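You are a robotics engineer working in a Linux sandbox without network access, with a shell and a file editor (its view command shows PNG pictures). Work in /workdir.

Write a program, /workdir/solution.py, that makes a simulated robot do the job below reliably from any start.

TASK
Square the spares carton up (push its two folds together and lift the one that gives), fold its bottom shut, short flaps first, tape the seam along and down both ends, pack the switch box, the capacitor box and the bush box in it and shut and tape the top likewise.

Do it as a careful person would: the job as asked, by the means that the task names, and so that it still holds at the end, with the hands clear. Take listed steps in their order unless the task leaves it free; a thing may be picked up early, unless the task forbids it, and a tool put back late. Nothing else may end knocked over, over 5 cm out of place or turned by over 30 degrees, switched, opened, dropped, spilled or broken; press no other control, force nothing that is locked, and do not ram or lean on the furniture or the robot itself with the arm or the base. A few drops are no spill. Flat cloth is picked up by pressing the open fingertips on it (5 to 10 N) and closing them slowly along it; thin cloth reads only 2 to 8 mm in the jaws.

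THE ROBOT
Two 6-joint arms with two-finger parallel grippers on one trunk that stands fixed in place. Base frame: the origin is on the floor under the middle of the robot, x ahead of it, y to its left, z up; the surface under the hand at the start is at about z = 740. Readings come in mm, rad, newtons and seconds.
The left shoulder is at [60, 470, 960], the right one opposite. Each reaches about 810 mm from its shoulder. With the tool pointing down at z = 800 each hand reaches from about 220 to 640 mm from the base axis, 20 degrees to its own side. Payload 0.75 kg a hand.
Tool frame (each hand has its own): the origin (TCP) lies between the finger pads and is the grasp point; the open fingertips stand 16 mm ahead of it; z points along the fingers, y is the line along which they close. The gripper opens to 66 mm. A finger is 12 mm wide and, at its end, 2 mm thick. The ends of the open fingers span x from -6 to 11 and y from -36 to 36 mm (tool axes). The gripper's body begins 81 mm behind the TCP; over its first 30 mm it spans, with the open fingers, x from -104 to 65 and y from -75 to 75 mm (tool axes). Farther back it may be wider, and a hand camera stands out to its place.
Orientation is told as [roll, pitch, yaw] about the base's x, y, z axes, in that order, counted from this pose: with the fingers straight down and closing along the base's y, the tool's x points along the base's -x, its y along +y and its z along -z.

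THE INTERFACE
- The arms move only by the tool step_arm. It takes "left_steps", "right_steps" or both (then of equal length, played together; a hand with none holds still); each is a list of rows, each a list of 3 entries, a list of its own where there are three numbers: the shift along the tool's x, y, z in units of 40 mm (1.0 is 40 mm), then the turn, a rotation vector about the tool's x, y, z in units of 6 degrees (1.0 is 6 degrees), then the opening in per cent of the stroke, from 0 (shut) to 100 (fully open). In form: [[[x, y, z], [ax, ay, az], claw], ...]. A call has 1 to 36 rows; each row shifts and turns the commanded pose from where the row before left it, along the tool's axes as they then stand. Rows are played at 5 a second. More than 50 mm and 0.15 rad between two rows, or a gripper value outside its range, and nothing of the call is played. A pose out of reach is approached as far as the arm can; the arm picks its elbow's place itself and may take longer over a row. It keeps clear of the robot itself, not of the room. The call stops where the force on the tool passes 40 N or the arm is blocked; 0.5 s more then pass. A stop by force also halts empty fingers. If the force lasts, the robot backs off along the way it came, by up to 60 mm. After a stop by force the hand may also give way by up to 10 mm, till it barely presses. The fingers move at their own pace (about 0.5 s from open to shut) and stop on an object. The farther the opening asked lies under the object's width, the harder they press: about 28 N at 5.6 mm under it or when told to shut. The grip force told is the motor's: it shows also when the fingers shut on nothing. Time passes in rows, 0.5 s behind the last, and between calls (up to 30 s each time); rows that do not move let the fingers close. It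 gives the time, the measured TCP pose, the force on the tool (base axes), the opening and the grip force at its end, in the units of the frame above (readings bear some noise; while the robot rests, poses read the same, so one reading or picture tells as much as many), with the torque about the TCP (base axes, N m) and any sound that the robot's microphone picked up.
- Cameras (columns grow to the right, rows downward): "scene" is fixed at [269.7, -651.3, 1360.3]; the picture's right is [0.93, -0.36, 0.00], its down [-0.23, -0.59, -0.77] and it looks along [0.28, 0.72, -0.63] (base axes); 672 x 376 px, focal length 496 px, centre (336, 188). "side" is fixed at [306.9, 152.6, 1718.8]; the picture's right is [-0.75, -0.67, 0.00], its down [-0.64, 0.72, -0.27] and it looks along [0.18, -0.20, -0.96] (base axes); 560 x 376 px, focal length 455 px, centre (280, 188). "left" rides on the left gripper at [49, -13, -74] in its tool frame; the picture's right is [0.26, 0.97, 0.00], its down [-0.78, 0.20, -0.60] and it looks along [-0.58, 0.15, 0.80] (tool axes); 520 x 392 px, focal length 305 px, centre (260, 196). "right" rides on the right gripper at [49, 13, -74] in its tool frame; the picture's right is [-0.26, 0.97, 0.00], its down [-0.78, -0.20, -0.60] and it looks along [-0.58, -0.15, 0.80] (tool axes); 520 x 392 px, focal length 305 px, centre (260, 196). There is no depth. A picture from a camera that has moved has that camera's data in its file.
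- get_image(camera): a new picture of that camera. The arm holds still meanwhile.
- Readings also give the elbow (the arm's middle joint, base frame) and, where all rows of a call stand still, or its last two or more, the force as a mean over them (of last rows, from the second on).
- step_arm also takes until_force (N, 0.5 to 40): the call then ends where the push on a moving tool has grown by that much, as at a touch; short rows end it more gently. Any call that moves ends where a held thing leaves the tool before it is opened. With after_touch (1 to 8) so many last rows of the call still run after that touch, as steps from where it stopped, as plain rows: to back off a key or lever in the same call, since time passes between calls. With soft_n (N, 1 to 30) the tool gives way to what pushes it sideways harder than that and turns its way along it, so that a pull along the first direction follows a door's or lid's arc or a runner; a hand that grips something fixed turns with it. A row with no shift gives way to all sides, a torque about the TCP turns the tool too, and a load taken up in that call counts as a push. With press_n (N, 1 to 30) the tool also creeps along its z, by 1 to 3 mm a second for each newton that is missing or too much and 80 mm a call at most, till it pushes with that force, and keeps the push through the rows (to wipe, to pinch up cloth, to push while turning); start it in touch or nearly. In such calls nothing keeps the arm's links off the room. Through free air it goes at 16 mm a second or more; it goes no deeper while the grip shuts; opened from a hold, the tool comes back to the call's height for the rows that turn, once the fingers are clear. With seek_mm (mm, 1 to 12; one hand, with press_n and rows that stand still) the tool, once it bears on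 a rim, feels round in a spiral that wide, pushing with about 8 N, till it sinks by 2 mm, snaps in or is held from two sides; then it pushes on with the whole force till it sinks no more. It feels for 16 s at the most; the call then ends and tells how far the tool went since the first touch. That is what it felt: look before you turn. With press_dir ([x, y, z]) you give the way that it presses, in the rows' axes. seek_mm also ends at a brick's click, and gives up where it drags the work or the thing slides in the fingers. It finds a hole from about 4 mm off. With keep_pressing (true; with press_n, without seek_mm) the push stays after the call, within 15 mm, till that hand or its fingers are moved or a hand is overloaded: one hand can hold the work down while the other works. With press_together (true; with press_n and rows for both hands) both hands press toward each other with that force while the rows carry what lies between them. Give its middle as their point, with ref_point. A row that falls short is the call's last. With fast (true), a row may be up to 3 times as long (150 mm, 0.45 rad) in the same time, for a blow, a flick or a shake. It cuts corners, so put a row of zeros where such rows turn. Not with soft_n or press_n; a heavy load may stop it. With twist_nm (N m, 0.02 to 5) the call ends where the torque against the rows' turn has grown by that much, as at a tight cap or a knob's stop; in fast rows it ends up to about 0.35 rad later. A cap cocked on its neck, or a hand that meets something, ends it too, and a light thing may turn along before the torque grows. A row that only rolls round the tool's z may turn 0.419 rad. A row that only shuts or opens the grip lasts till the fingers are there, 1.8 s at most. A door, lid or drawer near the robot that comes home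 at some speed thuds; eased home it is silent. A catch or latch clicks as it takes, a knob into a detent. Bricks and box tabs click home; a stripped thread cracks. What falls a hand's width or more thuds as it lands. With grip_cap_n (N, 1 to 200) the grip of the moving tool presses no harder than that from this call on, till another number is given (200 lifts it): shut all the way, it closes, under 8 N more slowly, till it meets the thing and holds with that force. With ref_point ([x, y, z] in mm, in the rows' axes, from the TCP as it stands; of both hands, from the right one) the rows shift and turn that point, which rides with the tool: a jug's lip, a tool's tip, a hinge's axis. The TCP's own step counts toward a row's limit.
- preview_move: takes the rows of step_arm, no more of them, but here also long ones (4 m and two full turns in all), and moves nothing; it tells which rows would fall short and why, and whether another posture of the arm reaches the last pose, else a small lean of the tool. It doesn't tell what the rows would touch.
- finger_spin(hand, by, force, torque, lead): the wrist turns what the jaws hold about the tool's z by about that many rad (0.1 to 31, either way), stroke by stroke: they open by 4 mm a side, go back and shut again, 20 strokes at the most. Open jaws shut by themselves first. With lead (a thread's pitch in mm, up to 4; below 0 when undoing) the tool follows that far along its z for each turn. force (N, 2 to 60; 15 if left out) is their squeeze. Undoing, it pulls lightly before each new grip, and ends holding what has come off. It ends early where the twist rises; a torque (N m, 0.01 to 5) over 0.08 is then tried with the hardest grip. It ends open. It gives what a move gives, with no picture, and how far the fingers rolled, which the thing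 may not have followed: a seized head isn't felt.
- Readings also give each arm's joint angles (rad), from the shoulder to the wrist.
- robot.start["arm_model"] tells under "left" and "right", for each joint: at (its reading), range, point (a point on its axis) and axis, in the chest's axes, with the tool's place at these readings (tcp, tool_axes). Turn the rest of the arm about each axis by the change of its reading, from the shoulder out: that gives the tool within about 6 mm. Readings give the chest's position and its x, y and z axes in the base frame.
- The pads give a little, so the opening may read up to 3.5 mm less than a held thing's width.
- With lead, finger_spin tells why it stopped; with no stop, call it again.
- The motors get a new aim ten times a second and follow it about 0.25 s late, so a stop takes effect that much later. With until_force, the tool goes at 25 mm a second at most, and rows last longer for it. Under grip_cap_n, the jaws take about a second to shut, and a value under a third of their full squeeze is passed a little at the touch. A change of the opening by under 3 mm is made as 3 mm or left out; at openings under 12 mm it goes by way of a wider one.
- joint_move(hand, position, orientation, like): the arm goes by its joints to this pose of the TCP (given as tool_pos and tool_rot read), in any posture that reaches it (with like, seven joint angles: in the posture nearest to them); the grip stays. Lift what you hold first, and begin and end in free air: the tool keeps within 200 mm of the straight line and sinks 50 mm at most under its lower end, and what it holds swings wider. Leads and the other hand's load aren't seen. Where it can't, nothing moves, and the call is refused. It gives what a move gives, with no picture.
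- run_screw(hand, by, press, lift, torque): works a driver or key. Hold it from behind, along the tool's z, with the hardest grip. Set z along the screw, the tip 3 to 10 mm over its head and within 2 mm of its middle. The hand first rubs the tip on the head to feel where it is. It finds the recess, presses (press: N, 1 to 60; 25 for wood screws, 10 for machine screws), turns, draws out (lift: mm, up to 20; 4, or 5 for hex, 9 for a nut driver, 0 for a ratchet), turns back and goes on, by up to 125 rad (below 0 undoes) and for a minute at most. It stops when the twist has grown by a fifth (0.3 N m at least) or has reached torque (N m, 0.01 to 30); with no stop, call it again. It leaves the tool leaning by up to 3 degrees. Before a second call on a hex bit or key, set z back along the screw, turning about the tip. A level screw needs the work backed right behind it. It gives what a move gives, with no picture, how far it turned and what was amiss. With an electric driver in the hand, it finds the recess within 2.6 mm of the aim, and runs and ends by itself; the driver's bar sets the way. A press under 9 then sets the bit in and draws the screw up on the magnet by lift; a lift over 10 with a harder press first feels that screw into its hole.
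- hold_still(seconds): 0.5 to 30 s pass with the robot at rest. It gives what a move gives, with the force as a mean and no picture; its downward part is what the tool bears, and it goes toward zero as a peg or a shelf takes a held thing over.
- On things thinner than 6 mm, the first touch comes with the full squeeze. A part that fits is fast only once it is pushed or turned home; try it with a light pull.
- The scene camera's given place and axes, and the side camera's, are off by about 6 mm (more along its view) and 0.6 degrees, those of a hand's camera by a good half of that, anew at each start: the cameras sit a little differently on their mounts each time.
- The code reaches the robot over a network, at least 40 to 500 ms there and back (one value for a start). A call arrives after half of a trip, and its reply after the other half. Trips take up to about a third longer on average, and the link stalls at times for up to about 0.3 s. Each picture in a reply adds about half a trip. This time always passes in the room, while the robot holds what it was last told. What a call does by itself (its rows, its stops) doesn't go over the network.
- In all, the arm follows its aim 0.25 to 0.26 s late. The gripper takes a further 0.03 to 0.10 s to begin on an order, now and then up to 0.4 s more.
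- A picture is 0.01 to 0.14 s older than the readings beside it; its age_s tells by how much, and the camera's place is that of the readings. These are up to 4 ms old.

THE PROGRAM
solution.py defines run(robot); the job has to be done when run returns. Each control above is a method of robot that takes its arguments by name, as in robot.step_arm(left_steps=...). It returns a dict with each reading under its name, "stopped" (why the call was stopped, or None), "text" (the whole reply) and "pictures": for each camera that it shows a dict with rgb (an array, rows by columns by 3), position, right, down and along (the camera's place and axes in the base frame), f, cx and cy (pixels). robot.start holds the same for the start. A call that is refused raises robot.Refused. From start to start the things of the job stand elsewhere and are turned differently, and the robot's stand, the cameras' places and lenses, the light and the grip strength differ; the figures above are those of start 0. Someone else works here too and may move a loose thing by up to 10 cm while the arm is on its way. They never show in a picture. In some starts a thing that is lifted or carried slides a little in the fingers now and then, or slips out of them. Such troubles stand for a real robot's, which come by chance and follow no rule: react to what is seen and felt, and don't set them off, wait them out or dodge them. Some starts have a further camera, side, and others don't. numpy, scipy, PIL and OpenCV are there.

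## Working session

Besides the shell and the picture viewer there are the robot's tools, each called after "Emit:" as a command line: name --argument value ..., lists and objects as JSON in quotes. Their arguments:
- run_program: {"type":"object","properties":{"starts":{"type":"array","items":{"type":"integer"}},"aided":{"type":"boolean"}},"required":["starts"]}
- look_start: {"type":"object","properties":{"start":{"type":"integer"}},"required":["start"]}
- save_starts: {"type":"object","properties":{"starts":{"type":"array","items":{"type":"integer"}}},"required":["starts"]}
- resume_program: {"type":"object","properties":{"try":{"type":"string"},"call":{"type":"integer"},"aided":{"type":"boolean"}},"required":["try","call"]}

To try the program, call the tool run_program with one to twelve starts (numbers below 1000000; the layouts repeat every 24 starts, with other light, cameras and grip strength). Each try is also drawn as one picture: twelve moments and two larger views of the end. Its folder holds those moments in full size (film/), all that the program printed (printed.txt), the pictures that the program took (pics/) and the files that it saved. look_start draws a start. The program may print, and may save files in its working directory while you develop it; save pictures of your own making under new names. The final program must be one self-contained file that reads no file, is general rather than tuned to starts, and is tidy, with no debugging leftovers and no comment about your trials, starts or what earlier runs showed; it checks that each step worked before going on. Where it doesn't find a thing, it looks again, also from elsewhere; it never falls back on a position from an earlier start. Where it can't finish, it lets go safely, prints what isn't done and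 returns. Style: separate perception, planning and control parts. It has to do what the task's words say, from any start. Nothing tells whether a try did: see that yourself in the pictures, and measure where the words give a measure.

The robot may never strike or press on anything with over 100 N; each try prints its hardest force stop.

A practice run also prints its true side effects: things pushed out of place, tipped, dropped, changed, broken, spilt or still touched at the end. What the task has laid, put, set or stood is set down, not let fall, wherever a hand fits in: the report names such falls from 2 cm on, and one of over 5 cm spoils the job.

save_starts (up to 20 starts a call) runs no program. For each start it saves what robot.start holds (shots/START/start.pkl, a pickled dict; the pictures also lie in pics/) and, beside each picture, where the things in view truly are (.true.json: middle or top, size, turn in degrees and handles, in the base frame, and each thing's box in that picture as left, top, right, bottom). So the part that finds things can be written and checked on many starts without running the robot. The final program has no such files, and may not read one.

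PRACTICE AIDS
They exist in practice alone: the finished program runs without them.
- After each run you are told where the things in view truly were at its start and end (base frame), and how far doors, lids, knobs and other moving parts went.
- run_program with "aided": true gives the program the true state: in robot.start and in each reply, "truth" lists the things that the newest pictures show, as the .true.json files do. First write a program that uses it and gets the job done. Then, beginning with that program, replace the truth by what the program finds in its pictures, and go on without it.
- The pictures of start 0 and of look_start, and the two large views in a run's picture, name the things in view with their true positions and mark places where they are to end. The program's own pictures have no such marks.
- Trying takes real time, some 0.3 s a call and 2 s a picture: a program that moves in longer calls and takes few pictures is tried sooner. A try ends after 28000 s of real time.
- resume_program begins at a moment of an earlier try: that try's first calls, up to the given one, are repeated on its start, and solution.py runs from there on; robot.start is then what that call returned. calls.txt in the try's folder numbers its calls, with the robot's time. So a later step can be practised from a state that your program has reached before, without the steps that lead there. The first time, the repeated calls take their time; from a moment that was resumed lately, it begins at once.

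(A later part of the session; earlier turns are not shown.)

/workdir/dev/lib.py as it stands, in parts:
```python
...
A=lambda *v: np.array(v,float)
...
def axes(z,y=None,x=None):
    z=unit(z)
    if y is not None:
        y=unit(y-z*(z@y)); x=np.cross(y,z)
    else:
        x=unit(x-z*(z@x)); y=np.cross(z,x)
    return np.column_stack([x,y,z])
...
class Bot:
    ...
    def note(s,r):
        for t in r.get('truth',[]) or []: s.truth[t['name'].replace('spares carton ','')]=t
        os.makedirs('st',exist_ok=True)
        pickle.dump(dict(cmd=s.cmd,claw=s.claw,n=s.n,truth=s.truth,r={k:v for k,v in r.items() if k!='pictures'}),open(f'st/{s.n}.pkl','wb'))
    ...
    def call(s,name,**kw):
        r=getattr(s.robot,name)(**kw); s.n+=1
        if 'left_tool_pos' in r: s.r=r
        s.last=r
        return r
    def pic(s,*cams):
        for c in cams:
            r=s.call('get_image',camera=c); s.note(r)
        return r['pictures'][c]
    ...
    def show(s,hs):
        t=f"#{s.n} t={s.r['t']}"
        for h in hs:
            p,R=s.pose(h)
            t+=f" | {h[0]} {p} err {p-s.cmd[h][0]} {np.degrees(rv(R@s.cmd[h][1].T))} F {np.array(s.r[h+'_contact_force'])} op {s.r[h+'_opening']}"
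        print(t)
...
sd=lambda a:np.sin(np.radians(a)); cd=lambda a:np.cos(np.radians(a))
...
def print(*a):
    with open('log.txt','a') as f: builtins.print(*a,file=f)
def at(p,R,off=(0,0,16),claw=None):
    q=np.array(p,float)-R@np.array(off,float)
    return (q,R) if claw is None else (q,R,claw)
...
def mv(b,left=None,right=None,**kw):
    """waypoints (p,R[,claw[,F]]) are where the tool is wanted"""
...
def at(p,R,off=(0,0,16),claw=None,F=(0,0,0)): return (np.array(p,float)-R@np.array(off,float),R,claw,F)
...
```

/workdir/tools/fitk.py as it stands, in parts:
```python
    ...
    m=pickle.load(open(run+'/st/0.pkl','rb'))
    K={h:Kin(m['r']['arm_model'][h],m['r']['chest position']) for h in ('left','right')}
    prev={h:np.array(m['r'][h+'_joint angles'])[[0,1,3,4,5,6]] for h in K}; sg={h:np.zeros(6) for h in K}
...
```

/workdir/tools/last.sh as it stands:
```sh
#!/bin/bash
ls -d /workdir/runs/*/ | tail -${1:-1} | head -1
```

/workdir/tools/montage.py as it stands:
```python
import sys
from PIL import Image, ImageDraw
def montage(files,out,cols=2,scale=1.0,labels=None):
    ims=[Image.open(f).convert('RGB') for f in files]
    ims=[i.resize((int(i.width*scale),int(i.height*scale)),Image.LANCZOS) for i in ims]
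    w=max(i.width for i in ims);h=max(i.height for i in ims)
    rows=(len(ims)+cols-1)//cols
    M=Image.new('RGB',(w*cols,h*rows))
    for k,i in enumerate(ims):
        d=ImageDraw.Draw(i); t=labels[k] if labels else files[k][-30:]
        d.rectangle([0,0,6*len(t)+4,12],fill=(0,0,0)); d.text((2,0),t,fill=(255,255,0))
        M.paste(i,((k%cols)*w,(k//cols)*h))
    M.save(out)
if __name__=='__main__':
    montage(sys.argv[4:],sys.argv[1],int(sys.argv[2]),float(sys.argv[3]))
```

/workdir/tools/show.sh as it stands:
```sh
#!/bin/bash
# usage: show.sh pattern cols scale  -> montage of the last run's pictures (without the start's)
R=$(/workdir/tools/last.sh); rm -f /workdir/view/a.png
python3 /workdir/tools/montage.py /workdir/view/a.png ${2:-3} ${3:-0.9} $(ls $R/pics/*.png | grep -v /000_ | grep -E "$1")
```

Emit:
resume_program --try "009_start22" --call 31 --aided true

```text
start 22: the program ran to its end; ended at 148 s after 20 calls; force stops 0; side effects: spares carton back is still touched; picture: runs/010_start22/film.png
truly, at the start (base frame, mm): spares carton middle [452.0, 30.0, 742.0], turned -90.0 degrees; switch box middle [537.0, 285.0, 762.0], turned -87.0 degrees; spares carton inside top [410.0, 30.0, 818.0], turned -90.0 degrees; capacitor box middle [367.0, 285.0, 761.0], turned -93.0 degrees; bush box middle [452.0, 285.0, 759.0], turned -90.0 degrees; spares tray middle [452.0, 285.0, 746.0], turned -90.0 degrees; spares carton back bottom flap middle [366.0, -120.0, 751.0], turned to 0.0 degrees (shut 90.0, open 0.0); spares carton front bottom flap middle [366.0, 30.0, 742.0], turned to 0.0 degrees (shut 90.0, open 0.0); spares carton left bottom flap middle [370.0, 65.0, 748.0], turned to 0.0 degrees (shut 90.0, open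 0.0); spares carton back wall middle [452.0, -120.0, 751.0], turned to 178.0 degrees (shut 90.0, open 0.0); spares carton left wall middle [452.0, 65.0, 748.0], turned to 2.0 degrees (shut 90.0, open 0.0); spares carton back top flap middle [539.0, -120.0, 751.0], turned to 0.0 degrees (shut 90.0, open 0.0); spares carton front top flap middle [539.0, 30.0, 742.0], turned to 0.0 degrees (shut 90.0, open 0.0); spares carton left top flap middle [535.0, 65.0, 748.0], turned to 0.0 degrees (shut 90.0, open 0.0); leaflet middle [742.0, -45.0, 873.0], turned -90.0 degrees; red tape gun middle [472.0, -375.0, 769.0], turned 0.0 degrees
truly, at the end (base frame, mm): spares carton middle [462.0, -61.0, 742.0], turned -90.0 degrees; switch box middle [537.0, 285.0, 762.0], turned -87.0 degrees; spares carton inside top [419.0, -61.0, 818.0], turned -90.0 degrees; capacitor box middle [367.0, 285.0, 761.0], turned -93.0 degrees; bush box middle [452.0, 285.0, 759.0], turned -90.0 degrees; spares carton left wall middle [462.0, 37.0, 818.0], turned to 79.6 degrees (shut 90.0, open 0.0); spares carton left bottom flap middle [379.0, 37.0, 818.0], turned to 0.0 degrees (shut 90.0, open 0.0); spares carton left top flap middle [544.0, 37.0, 818.0], turned to -0.2 degrees (shut 90.0, open 0.0); spares carton right wall middle [461.0, -187.0, 817.0], turned to 79.6 degrees (shut 90.0, open 0.0); red tape gun middle [472.0, -384.0, 770.0], turned 3.0 degrees; spares carton right bottom flap middle [379.0, -187.0, 817.0], turned to -0.0 degrees (shut 90.0, open 0.0); spares carton right top flap middle [544.0, -187.0, 817.0], turned to 0.2 degrees (shut 90.0, open 0.0); spares carton front bottom flap middle [375.0, -61.0, 742.0], turned to 0.1 degrees (shut 90.0, open 0.0); spares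 carton front top flap middle [548.0, -61.0, 743.0], turned to 1.1 degrees (shut 90.0, open 0.0); spares carton back wall middle [461.0, -88.0, 893.0], turned to 100.4 degrees (shut 90.0, open 0.0); spares carton back bottom flap middle [375.0, -88.0, 893.0], turned to 0.0 degrees (shut 90.0, open 0.0)
truly, parts that move: spares carton back bottom flap turns from 90 (shut) to 0 (open) degrees: 0 at the start, 0 to 0 on the way, 0 at the end; spares carton front bottom flap turns from 90 (shut) to 0 (open) degrees: 0 at the start, 0 to 0.1 on the way, 0.1 at the end; spares carton left bottom flap turns from 90 (shut) to 0 (open) degrees: 0 at the start, 0 to 0 on the way, 0 at the end; spares carton back wall turns from 90 (shut) to 0 (open) degrees: 178 at the start, 45 to 178 on the way, 100.4 at the end; spares carton left wall turns from 90 (shut) to 0 (open) degrees: 2 at the start, 2 to 135 on the way, 79.6 at the end; spares carton back top flap turns from 90 (shut) to 0 (open) degrees: 0 at the start, 0 to 0 on the way, 0 at the end; spares carton front top flap turns from 90 (shut) to 0 (open) degrees: 0 at the start, 0 to 1.6 on the way, 1.1 at the end; spares carton left top flap turns from 90 (shut) to 0 (open) degrees: 0 at the start, -0.2 to 0 on the way, -0.2 at the end
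```

```bash
cd /workdir; R=$(tools/last.sh); cat $R/log.txt | sed 's/B\[.*//'
```

```text
#32 |l [453  73 759] e[1 4 2] F[-4  4  3] |r [ 453 -284  838] e[1 7 1] F[1 1 0] || [459, -52, 742] y-89 t0 w47.4 
#33 |l [453  73 759] e[1 4 2] F[-3  4  2] |r [ 455 -297  819] e[3 7 4] F[0 1 2] || [459, -52, 742] y-89 t0 w47.4 
#34 |l [453  73 759] e[1 4 2] F[-3  5  2] |r [ 457 -302  796] e[ 5 11  6] F[0 2 4] || [459, -52, 742] y-89 t0 w47.4 
#35 || [459, -52, 742] y-89 t0 w47.4 
#36 |l [455  72 763] e[ 3 -2  9] F[-2  2  8] |r [ 453 -168  904] e[1 0 3] F[-3 -3 -1] || [461, -55, 743] y-88 t1 w90.2 
#37 || [461, -55, 743] y-88 t1 w90.7 
#38 |l [453  72 761] e[1 0 5] F[-3  1  3] |r [ 455 -203  896] e[3 4 0] F[5 2 3] || [461, -55, 742] y-88 t0 w77.5 
#39 |l [453  72 759] e[1 3 2] F[-3  4  7] |r [ 456 -242  880] e[ 4  2 -1] F[3 1 2] || [461, -54, 742] y-88 t0 w61.5 
#40 |l [453  72 759] e[1 3 2] F[-4  3  5] |r [ 456 -273  855] e[ 4  1 -2] F[ 4 -1  2] || [461, -53, 742] y-88 t0 w45.9 
#41 |l [453  72 759] e[1 3 2] F[-2  3  4] |r [ 455 -291  830] e[3 7 4] F[0 1 2] || [460, -53, 742] y-88 t0 w37.5 
#42 |l [453  72 759] e[1 3 2] F[-2  4  4] |r [ 460 -307  799] e[8 6 9] F[-1 -1  9] || [461, -52, 742] y-88 t0 w29.7 
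#43 |l [461  79 767] e[ 9  0 18] F[-9 10 24] |r [457 -70 869] e[ 5 -3  7] F[-5 -6  1] || [462, -62, 743] y-90 t1 w135.0 
#45 || [462, -62, 744] y-90 t1 w135.0 
#46 |l [458  75 765] e[ 6  0 11] F[-2  4 12] |r [ 451 -162  894] e[-1  6 -6] F[ 4  4 -1] || [462, -61, 742] y-90 t0 w101.4 
#47 |l [458  72 767] e[ 6 -1 11] F[-1  0  8] |r [ 451 -201  890] e[-1  6 -6] F[ 5  2 -1] || [462, -61, 742] y-90 t0 w90.6 
#48 |l [458  68 769] e[ 6 -2 12] F[-2  2  6] |r [ 452 -237  875] e[ 0  6 -6] F[ 3  2 -1] || [462, -61, 742] y-90 t0 w79.9 
#49 |l [458  67 769] e[ 6 -2 12] F[-1  1  6] |r [ 453 -268  852] e[ 1  6 -5] F[ 3  2 -1] || [462, -61, 742] y-90 t0 w79.8 
#50 |l [458  67 769] e[ 6 -2 12] F[1 0 7] |r [ 455 -291  831] e[3 7 5] F[0 1 1] || [462, -61, 742] y-90 t0 w79.7 
#51 || [462, -61, 742] y-90 t0 w79.6 
```

```bash
cd /workdir
cat > solution.py <<'E'
import sys; sys.path.insert(0,'/workdir/dev')
from lib import *
def run(robot):
    b=Bot(robot,'/workdir/runs/010_start22/st/51.pkl'); b.want=dict(b.cmd)
    RL=lambda t:axes(A(0,-sd(t),-cd(t)),x=Y)
    RR=lambda t:axes(A(0,sd(t),-cd(t)),x=-Y)
    def wait(t): b.call('hold_still',seconds=t); b.note(b.r); b.show([])
    b.pic('scene')
    b.mv(left=at(A(452,100,760),RL(30)),right=at(A(452,-280,850),RR(0)))
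    wait(2);wait(10)
    b.mv(left=at(A(452,64,742),RL(50),F=-2*Z))
    def sq(As,F=1,yl=50):
        L=[at(A(452,yl+8,742),RL(45+min(19,max(0,a-90)*0.7)),F=-2*Z) for a in As]
        R=[at(A(452,yl-226-150*cd(a),735+150*sd(a)),RR(0),F=F*Y) for a in As]
        b.mv(left=L,right=R,hold=2,mm=12,deg=4)
    def free():
        b.mv(left=at(A(452,90,760),RL(40)),right=at(A(452,-300,870),RR(0))); wait(5)
    sq([45,60,75,90]); wait(10); sq([75,60,45]); free()
    sq([45,60,75,90,105,120,134]); sq([120,105,90,75,60,45]); free()
    b.pic('scene')
E
```

```text
(no output)
```

Emit:
resume_program --try "010_start22" --call 51 --aided true

```text
start 22: the program ran to its end; ended at 209 s after 15 calls; force stops 0; side effects: none; picture: runs/011_start22/film.png
truly, at the start (base frame, mm): spares carton middle [452.0, 30.0, 742.0], turned -90.0 degrees; switch box middle [537.0, 285.0, 762.0], turned -87.0 degrees; spares carton inside top [410.0, 30.0, 818.0], turned -90.0 degrees; capacitor box middle [367.0, 285.0, 761.0], turned -93.0 degrees; bush box middle [452.0, 285.0, 759.0], turned -90.0 degrees; spares tray middle [452.0, 285.0, 746.0], turned -90.0 degrees; spares carton back bottom flap middle [366.0, -120.0, 751.0], turned to 0.0 degrees (shut 90.0, open 0.0); spares carton front bottom flap middle [366.0, 30.0, 742.0], turned to 0.0 degrees (shut 90.0, open 0.0); spares carton left bottom flap middle [370.0, 65.0, 748.0], turned to 0.0 degrees (shut 90.0, open 0.0); spares carton back wall middle [452.0, -120.0, 751.0], turned to 178.0 degrees (shut 90.0, open 0.0); spares carton left wall middle [452.0, 65.0, 748.0], turned to 2.0 degrees (shut 90.0, open 0.0); spares carton back top flap middle [539.0, -120.0, 751.0], turned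 to 0.0 degrees (shut 90.0, open 0.0); spares carton front top flap middle [539.0, 30.0, 742.0], turned to 0.0 degrees (shut 90.0, open 0.0); spares carton left top flap middle [535.0, 65.0, 748.0], turned to 0.0 degrees (shut 90.0, open 0.0); leaflet middle [742.0, -45.0, 873.0], turned -90.0 degrees; red tape gun middle [472.0, -375.0, 769.0], turned 0.0 degrees
truly, at the end (base frame, mm): spares carton middle [462.0, -62.0, 742.0], turned -91.0 degrees; switch box middle [537.0, 285.0, 762.0], turned -87.0 degrees; capacitor box middle [367.0, 285.0, 761.0], turned -93.0 degrees; bush box middle [452.0, 285.0, 759.0], turned -90.0 degrees; spares carton left wall middle [463.0, 54.0, 819.0], turned to 92.8 degrees (shut 90.0, open 0.0); spares carton left bottom flap middle [381.0, 55.0, 819.0], turned to 0.0 degrees (shut 90.0, open 0.0); spares carton left top flap middle [546.0, 53.0, 819.0], turned to -0.2 degrees (shut 90.0, open 0.0); red tape gun middle [472.0, -384.0, 770.0], turned 3.0 degrees; spares carton right wall middle [460.0, -170.0, 819.0], turned to 92.8 degrees (shut 90.0, open 0.0); spares carton right bottom flap middle [378.0, -169.0, 818.0], turned to -0.0 degrees (shut 90.0, open 0.0); spares carton right top flap middle [543.0, -171.0, 818.0], turned to 0.2 degrees (shut 90.0, open 0.0); spares carton front bottom flap middle [375.0, -61.0, 743.0], turned to 1.2 degrees (shut 90.0, open 0.0); spares tray middle [452.0, 285.0, 746.0], turned -90.0 degrees; spares carton front top flap middle [548.0, -63.0, 742.0], turned to 1.0 degrees (shut 90.0, open 0.0); spares carton back wall middle [462.0, -54.0, 895.0], turned to 87.2 degrees (shut 90.0, open 0.0); spares carton back bottom flap middle [375.0, -53.0, 895.0], turned to 0.0 degrees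 (shut 90.0, open 0.0)
truly, parts that move: spares carton back bottom flap turns from 90 (shut) to 0 (open) degrees: 0 at the start, 0 to 0 on the way, 0 at the end; spares carton front bottom flap turns from 90 (shut) to 0 (open) degrees: 0 at the start, 0 to 1.2 on the way, 1.2 at the end; spares carton left bottom flap turns from 90 (shut) to 0 (open) degrees: 0 at the start, 0 to 0 on the way, 0 at the end; spares carton back wall turns from 90 (shut) to 0 (open) degrees: 178 at the start, 45 to 178 on the way, 87.2 at the end; spares carton left wall turns from 90 (shut) to 0 (open) degrees: 2 at the start, 2 to 135 on the way, 92.8 at the end; spares carton back top flap turns from 90 (shut) to 0 (open) degrees: 0 at the start, 0 to 0 on the way, 0 at the end; spares carton front top flap turns from 90 (shut) to 0 (open) degrees: 0 at the start, 0 to 1.2 on the way, 1 at the end; spares carton left top flap turns from 90 (shut) to 0 (open) degrees: 0 at the start, -0.2 to 0 on the way, -0.2 at the end
```

```bash
cd /workdir; R=$(tools/last.sh); cat $R/log.txt | sed 's/B\[.*//'; tools/show.sh . 2 1
```

```text
#53 |l [451 109 766] e[-1  1 -7] F[ 3 -2 -2] |r [ 451 -282  856] e[ -1  -2 -10] F[ 0  0 -2] || [462, -60, 742] y-90 t0 w95.1 
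#54 || [462, -60, 742] y-90 t0 w92.8 
#55 || [462, -60, 742] y-90 t0 w92.8 
#56 |l [460  82 764] e[ 8  5 12] F[-8 12 16] || [462, -60, 742] y-90 t0 w92.8 
#57 |l [460  79 763] e[ 8 10 10] F[-7 13 16] |r [ 454 -175  904] e[2 1 3] F[-3 -4  0] || [462, -60, 742] y-90 t0 w92.8 
#58 || [462, -60, 742] y-90 t0 w92.8 
#59 |l [460  77 763] e[ 8  8 10] F[-5 10 13] |r [ 453 -276  851] e[ 1  6 -6] F[ 3  2 -1] || [462, -60, 742] y-90 t0 w92.8 
#60 |l [451  99 766] e[-1 -1 -6] F[ 4 -2 -2] |r [ 455 -297  880] e[ 3  3 -6] F[ 3  2 -1] || [462, -60, 742] y-90 t0 w92.8 
#61 || [462, -60, 742] y-90 t0 w92.8 
#62 |l [467  79 766] e[15  7 17] F[-4  9 20] |r [458 -74 865] e[ 6 -3  6] F[-4 -7  3] || [461, -63, 743] y-91 t1 w135.0 
#63 |l [463  73 763] e[11  4 10] F[0 2 9] |r [ 453 -277  851] e[ 1  5 -6] F[ 4  2 -1] || [462, -62, 742] y-91 t0 w92.8 
#64 |l [451  98 766] e[-1 -2 -6] F[ 3 -2 -4] |r [ 455 -296  879] e[ 3  4 -7] F[ 3  3 -1] || [462, -62, 742] y-91 t0 w92.8 
#65 || [462, -62, 742] y-91 t0 w92.8 
```

View /workdir/view/a.png

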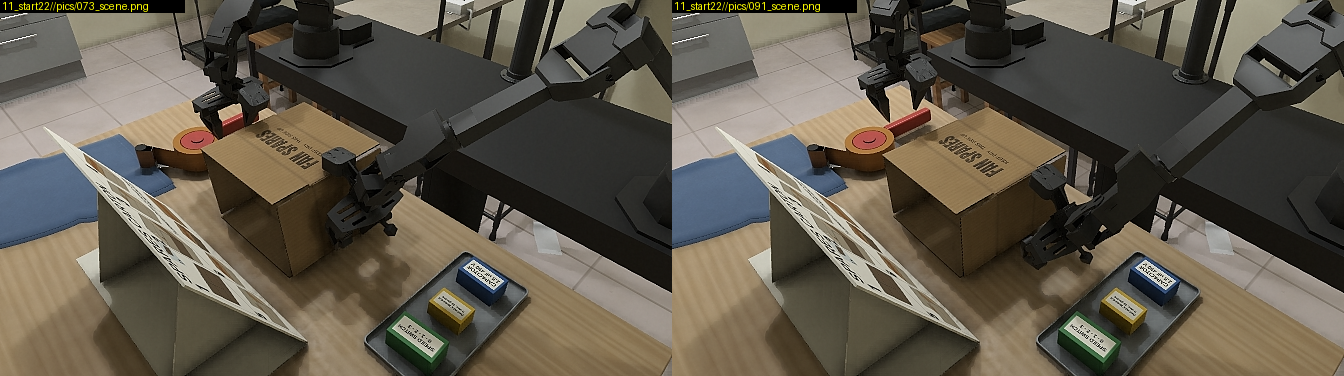

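```bash
cd /workdir
cat > tools/rect.py <<'E'
import json,numpy as np,cv2
from PIL import Image
def load(f):
    c=json.load(open(f[:-4]+'.json')); c={k:np.array(v) for k,v in c.items()}; c['rgb']=np.array(Image.open(f).convert('RGB')); return c
def proj(c,P):
    d=np.asarray(P,float)-c['position']; z=d@c['along']
    return np.stack([c['cx']+c['f']*(d@c['right'])/z,c['cy']+c['f']*(d@c['down'])/z],-1)
def rect(c,z,x0,x1,y0,y1,s):
    xs=np.arange(x0,x1,1/s); ys=np.arange(y1,y0,-1/s); Xg,Yg=np.meshgrid(xs,ys)
    uv=proj(c,np.stack([Xg,Yg,np.full_like(Xg,z)],-1)).astype('float32')
    im=cv2.remap(c['rgb'],uv[...,0]-.5,uv[...,1]-.5,cv2.INTER_CUBIC)
    for x in range(int(np.ceil(x0/20))*20,int(x1),20):
        cv2.line(im,(int((x-x0)*s),0),(int((x-x0)*s),im.shape[0]),(0,255,255),1); cv2.putText(im,str(x),(int((x-x0)*s)+2,12),0,0.4,(0,255,0))
    for y in range(int(np.ceil(y0/20))*20,int(y1),20):
        cv2.line(im,(0,int((y1-y)*s)),(im.shape[1],int((y1-y)*s)),(0,255,255),1); cv2.putText(im,str(y),(2,int((y1-y)*s)-2),0,0.4,(0,255,0))
    return im
E
python3 - <<'E'
import sys; sys.path.insert(0,'tools')
from rect import *
P='runs/003_start22/pics/'
a=rect(load(P+'006_right.png'),798,320,660,-450,-300,3.5)
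b=rect(load(P+'012_right.png'),798,320,660,-450,-300,3.5)
Image.fromarray(np.vstack([a,b])).save('view/a.png')
E
```

```text
(no output)
```

View /workdir/view/a.png

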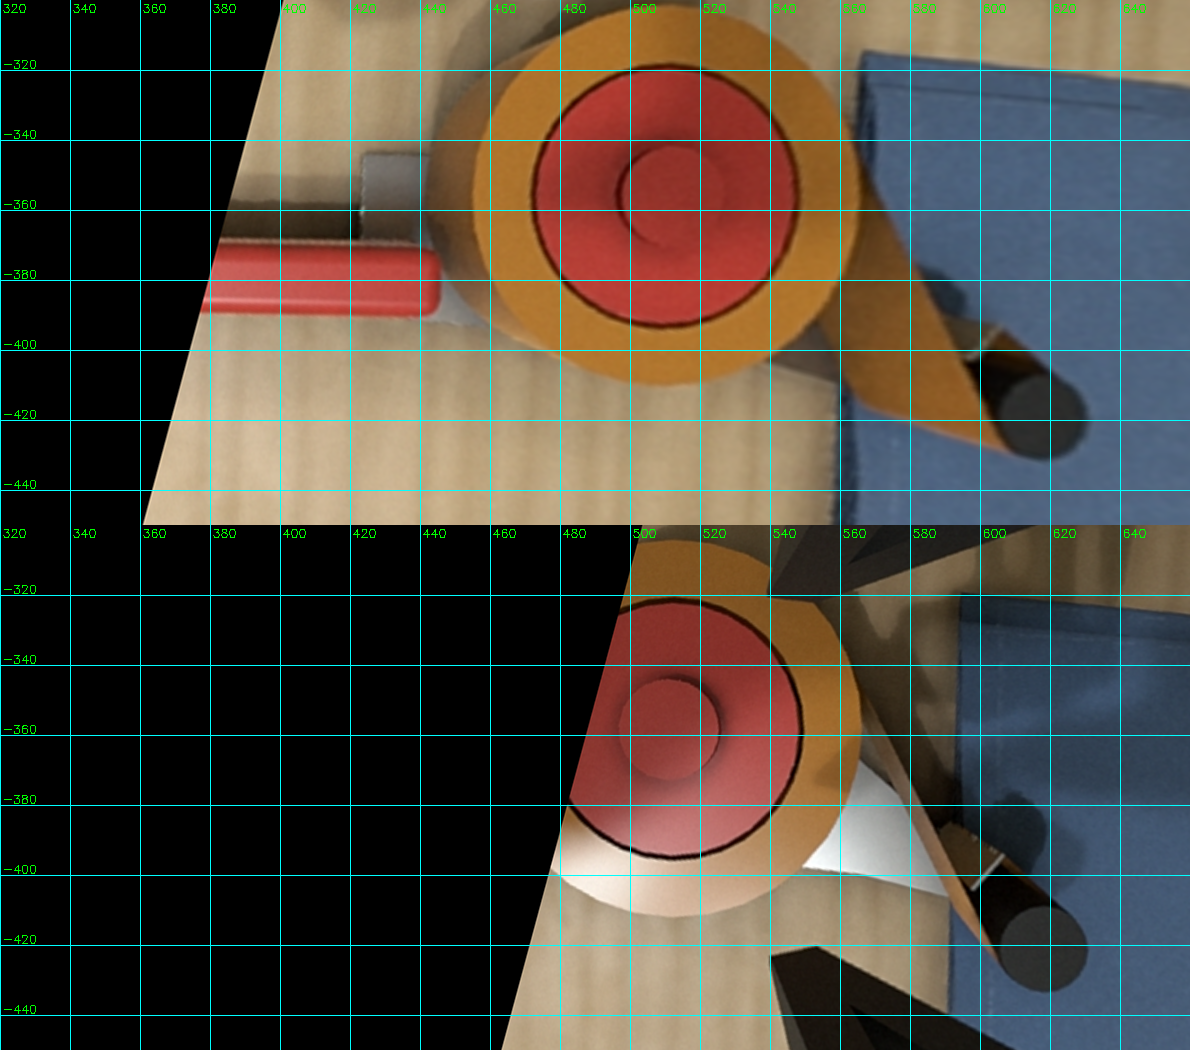

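```bash
cd /workdir
cat > solution.py <<'E'
import sys; sys.path.insert(0,'/workdir/dev')
from lib import *
def run(robot):
    b=Bot(robot)
    def gun():
        t=[x for x in b.last['truth'] if x['name']=='red tape gun']
        print('     gun',{k:t[0][k] for k in ('centre','yaw','tilt','foot_top_z','handles','size')} if t else None)
    beta=65
    Tg=axes(A(cd(beta),0,-sd(beta)),y=Y); tg=A(-195,33.5,-6)   # tool in gun frame
    def tool(o,G,claw=None,F=(0,0,0)): return (o+G@tg,G@Tg,claw,F)
    o=A(613,-425.5,769); G=np.eye(3)
    b.mv(right=tool(o+100*Z,G,75),mm=40,deg=8)
    b.mv(right=tool(o+30*Z,G),hold=1); b.pic('right')
    b.mv(right=tool(o,G),hold=1,mm=10)
    b.mv(right=tool(o,G,0),hold=3); print(b.r['right_opening'],b.r['right_grasp_force']); b.pic('right','scene'); gun()
    b.mv(right=tool(o+60*Z,G),hold=3,mm=10); gun(); print(b.r['right_opening'],b.r['right_wrist_torque']); b.pic('right','scene')
    use=lambda phi:np.column_stack([A(sd(phi),0,-cd(phi)),A(cd(phi),0,sd(phi)),-Y])
    b.mv(right=[tool(o+A(0,30,160),G),tool(A(540,-200,850),use(40))],hold=3,mm=20,deg=5); gun()
    print(b.r['right_opening'],b.r['right_wrist_torque']); b.pic('right','scene')
E
```

```text
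(no output)
```

Emit:
run_program --starts '[22]' --aided true

```text
start 22: the program ran to its end; ended at 19 s after 13 calls; force stops 0; side effects: work shorts was pushed out of place; tape gun is still touched; picture: runs/012_start22/film.png
truly, at the start (base frame, mm): spares carton middle [452.0, 30.0, 742.0], turned -90.0 degrees; switch box middle [537.0, 285.0, 762.0], turned -87.0 degrees; spares carton inside top [410.0, 30.0, 818.0], turned -90.0 degrees; capacitor box middle [367.0, 285.0, 761.0], turned -93.0 degrees; bush box middle [452.0, 285.0, 759.0], turned -90.0 degrees; spares tray middle [452.0, 285.0, 746.0], turned -90.0 degrees; spares carton back bottom flap middle [366.0, -120.0, 751.0], turned to 0.0 degrees (shut 90.0, open 0.0); spares carton front bottom flap middle [366.0, 30.0, 742.0], turned to 0.0 degrees (shut 90.0, open 0.0); spares carton left bottom flap middle [370.0, 65.0, 748.0], turned to 0.0 degrees (shut 90.0, open 0.0); spares carton back wall middle [452.0, -120.0, 751.0], turned to 178.0 degrees (shut 90.0, open 0.0); spares carton left wall middle [452.0, 65.0, 748.0], turned to 2.0 degrees (shut 90.0, open 0.0); spares carton back top flap middle [539.0, -120.0, 751.0], turned to 0.0 degrees (shut 90.0, open 0.0); spares carton front top flap middle [539.0, 30.0, 742.0], turned to 0.0 degrees (shut 90.0, open 0.0); spares carton left top flap middle [535.0, 65.0, 748.0], turned to 0.0 degrees (shut 90.0, open 0.0); leaflet middle [742.0, -45.0, 873.0], turned -90.0 degrees; red tape gun middle [472.0, -375.0, 769.0], turned 0.0 degrees
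truly, at the end (base frame, mm): spares carton middle [452.0, 30.0, 742.0], turned -90.0 degrees; switch box middle [537.0, 285.0, 762.0], turned -87.0 degrees; spares carton inside top [410.0, 30.0, 818.0], turned -90.0 degrees; capacitor box middle [367.0, 285.0, 761.0], turned -93.0 degrees; bush box middle [452.0, 285.0, 759.0], turned -90.0 degrees; red tape gun middle [484.0, -189.0, 987.0], turned 13.0 degrees; spares carton back wall middle [453.0, -120.0, 751.0], turned to 178.0 degrees (shut 90.0, open 0.0); spares tray middle [452.0, 285.0, 746.0], turned -90.0 degrees; spares carton back bottom flap middle [366.0, -120.0, 751.0], turned to 0.0 degrees (shut 90.0, open 0.0); spares carton back top flap middle [539.0, -120.0, 751.0], turned to 0.0 degrees (shut 90.0, open 0.0); blue work shorts middle [661.0, -321.0, 762.0], its own corners (two of the hem, then the upper outer ends) [[508.0, -158.0, 786.0], [523.0, -116.0, 810.0], [891.0, -390.0, 751.0], [894.0, -391.0, 744.0]], the middle of its top edge [786.0, -558.0, 743.0], 39% lying open; spares carton front bottom flap middle [366.0, 30.0, 742.0], turned to 0.0 degrees (shut 90.0, open 0.0); spares carton front top flap middle [539.0, 30.0, 742.0], turned to 0.0 degrees (shut 90.0, open 0.0); spares carton left bottom flap middle [370.0, 65.0, 748.0], turned to 0.0 degrees (shut 90.0, open 0.0); spares carton left wall middle [452.0, 65.0, 748.0], turned to 2.0 degrees (shut 90.0, open 0.0); leaflet middle [742.0, -45.0, 873.0], turned -90.0 degrees
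truly, parts that move: spares carton back bottom flap turns from 90 (shut) to 0 (open) degrees: 0 at the start, 0 to 0 on the way, 0 at the end; spares carton front bottom flap turns from 90 (shut) to 0 (open) degrees: 0 at the start, 0 to 0 on the way, 0 at the end; spares carton left bottom flap turns from 90 (shut) to 0 (open) degrees: 0 at the start, 0 to 0 on the way, 0 at the end; spares carton back wall turns from 90 (shut) to 0 (open) degrees: 178 at the start, 178 to 178 on the way, 178 at the end; spares carton left wall turns from 90 (shut) to 0 (open) degrees: 2 at the start, 2 to 2 on the way, 2 at the end; spares carton back top flap turns from 90 (shut) to 0 (open) degrees: 0 at the start, 0 to 0 on the way, 0 at the end; spares carton front top flap turns from 90 (shut) to 0 (open) degrees: 0 at the start, 0 to 0 on the way, 0 at the end; spares carton left top flap turns from 90 (shut) to 0 (open) degrees: 0 at the start, 0 to 0 on the way, 0 at the end
```

```bash
cd /workdir; R=$(tools/last.sh); cat $R/log.txt | sed 's/||.*//'; tools/show.sh . 4 0.75
```

```text
#1 |r [ 423 -388  865] e[5 4 2] F[0 0 2] 
#2 |r [ 424 -388  795] e[6 4 2] F[0 1 1] 
#4 |r [ 424 -388  765] e[6 4 2] F[0 1 0] 
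#5 |r [ 424 -389  765] e[6 3 2] F[0 0 4] 
21.8 33.0
     gun {'centre': [473.0, -373.0, 770.0], 'yaw': 0.0, 'tilt': 1, 'foot_top_z': [739.0, 800.0], 'handles': [[379.0, -390.0, 770.0]], 'size': [307.0, 125.0, 58.0]}
#8 |r [ 414 -393  811] e[ -4  -1 -12] F[ 2 -1 -6] 
     gun {'centre': [460.0, -375.0, 804.0], 'yaw': 1.0, 'tilt': 13, 'foot_top_z': [740.0, 869.0], 'handles': [[369.0, -394.0, 826.0]], 'size': [307.0, 125.0, 58.0]}
21.8 [-0.06, 0.19, -0.02]
#11 |r [ 445 -198 1015] e[ 4 -4 -6] F[ 0 -2 -4] 
     gun {'centre': [484.0, -189.0, 987.0], 'yaw': 13.0, 'tilt': 95, 'foot_top_z': [827.0, 1148.0], 'handles': [[412.0, -203.0, 1049.0]], 'size': [307.0, 125.0, 58.0]}
21.8 [-0.21, 0.33, -0.05]
```

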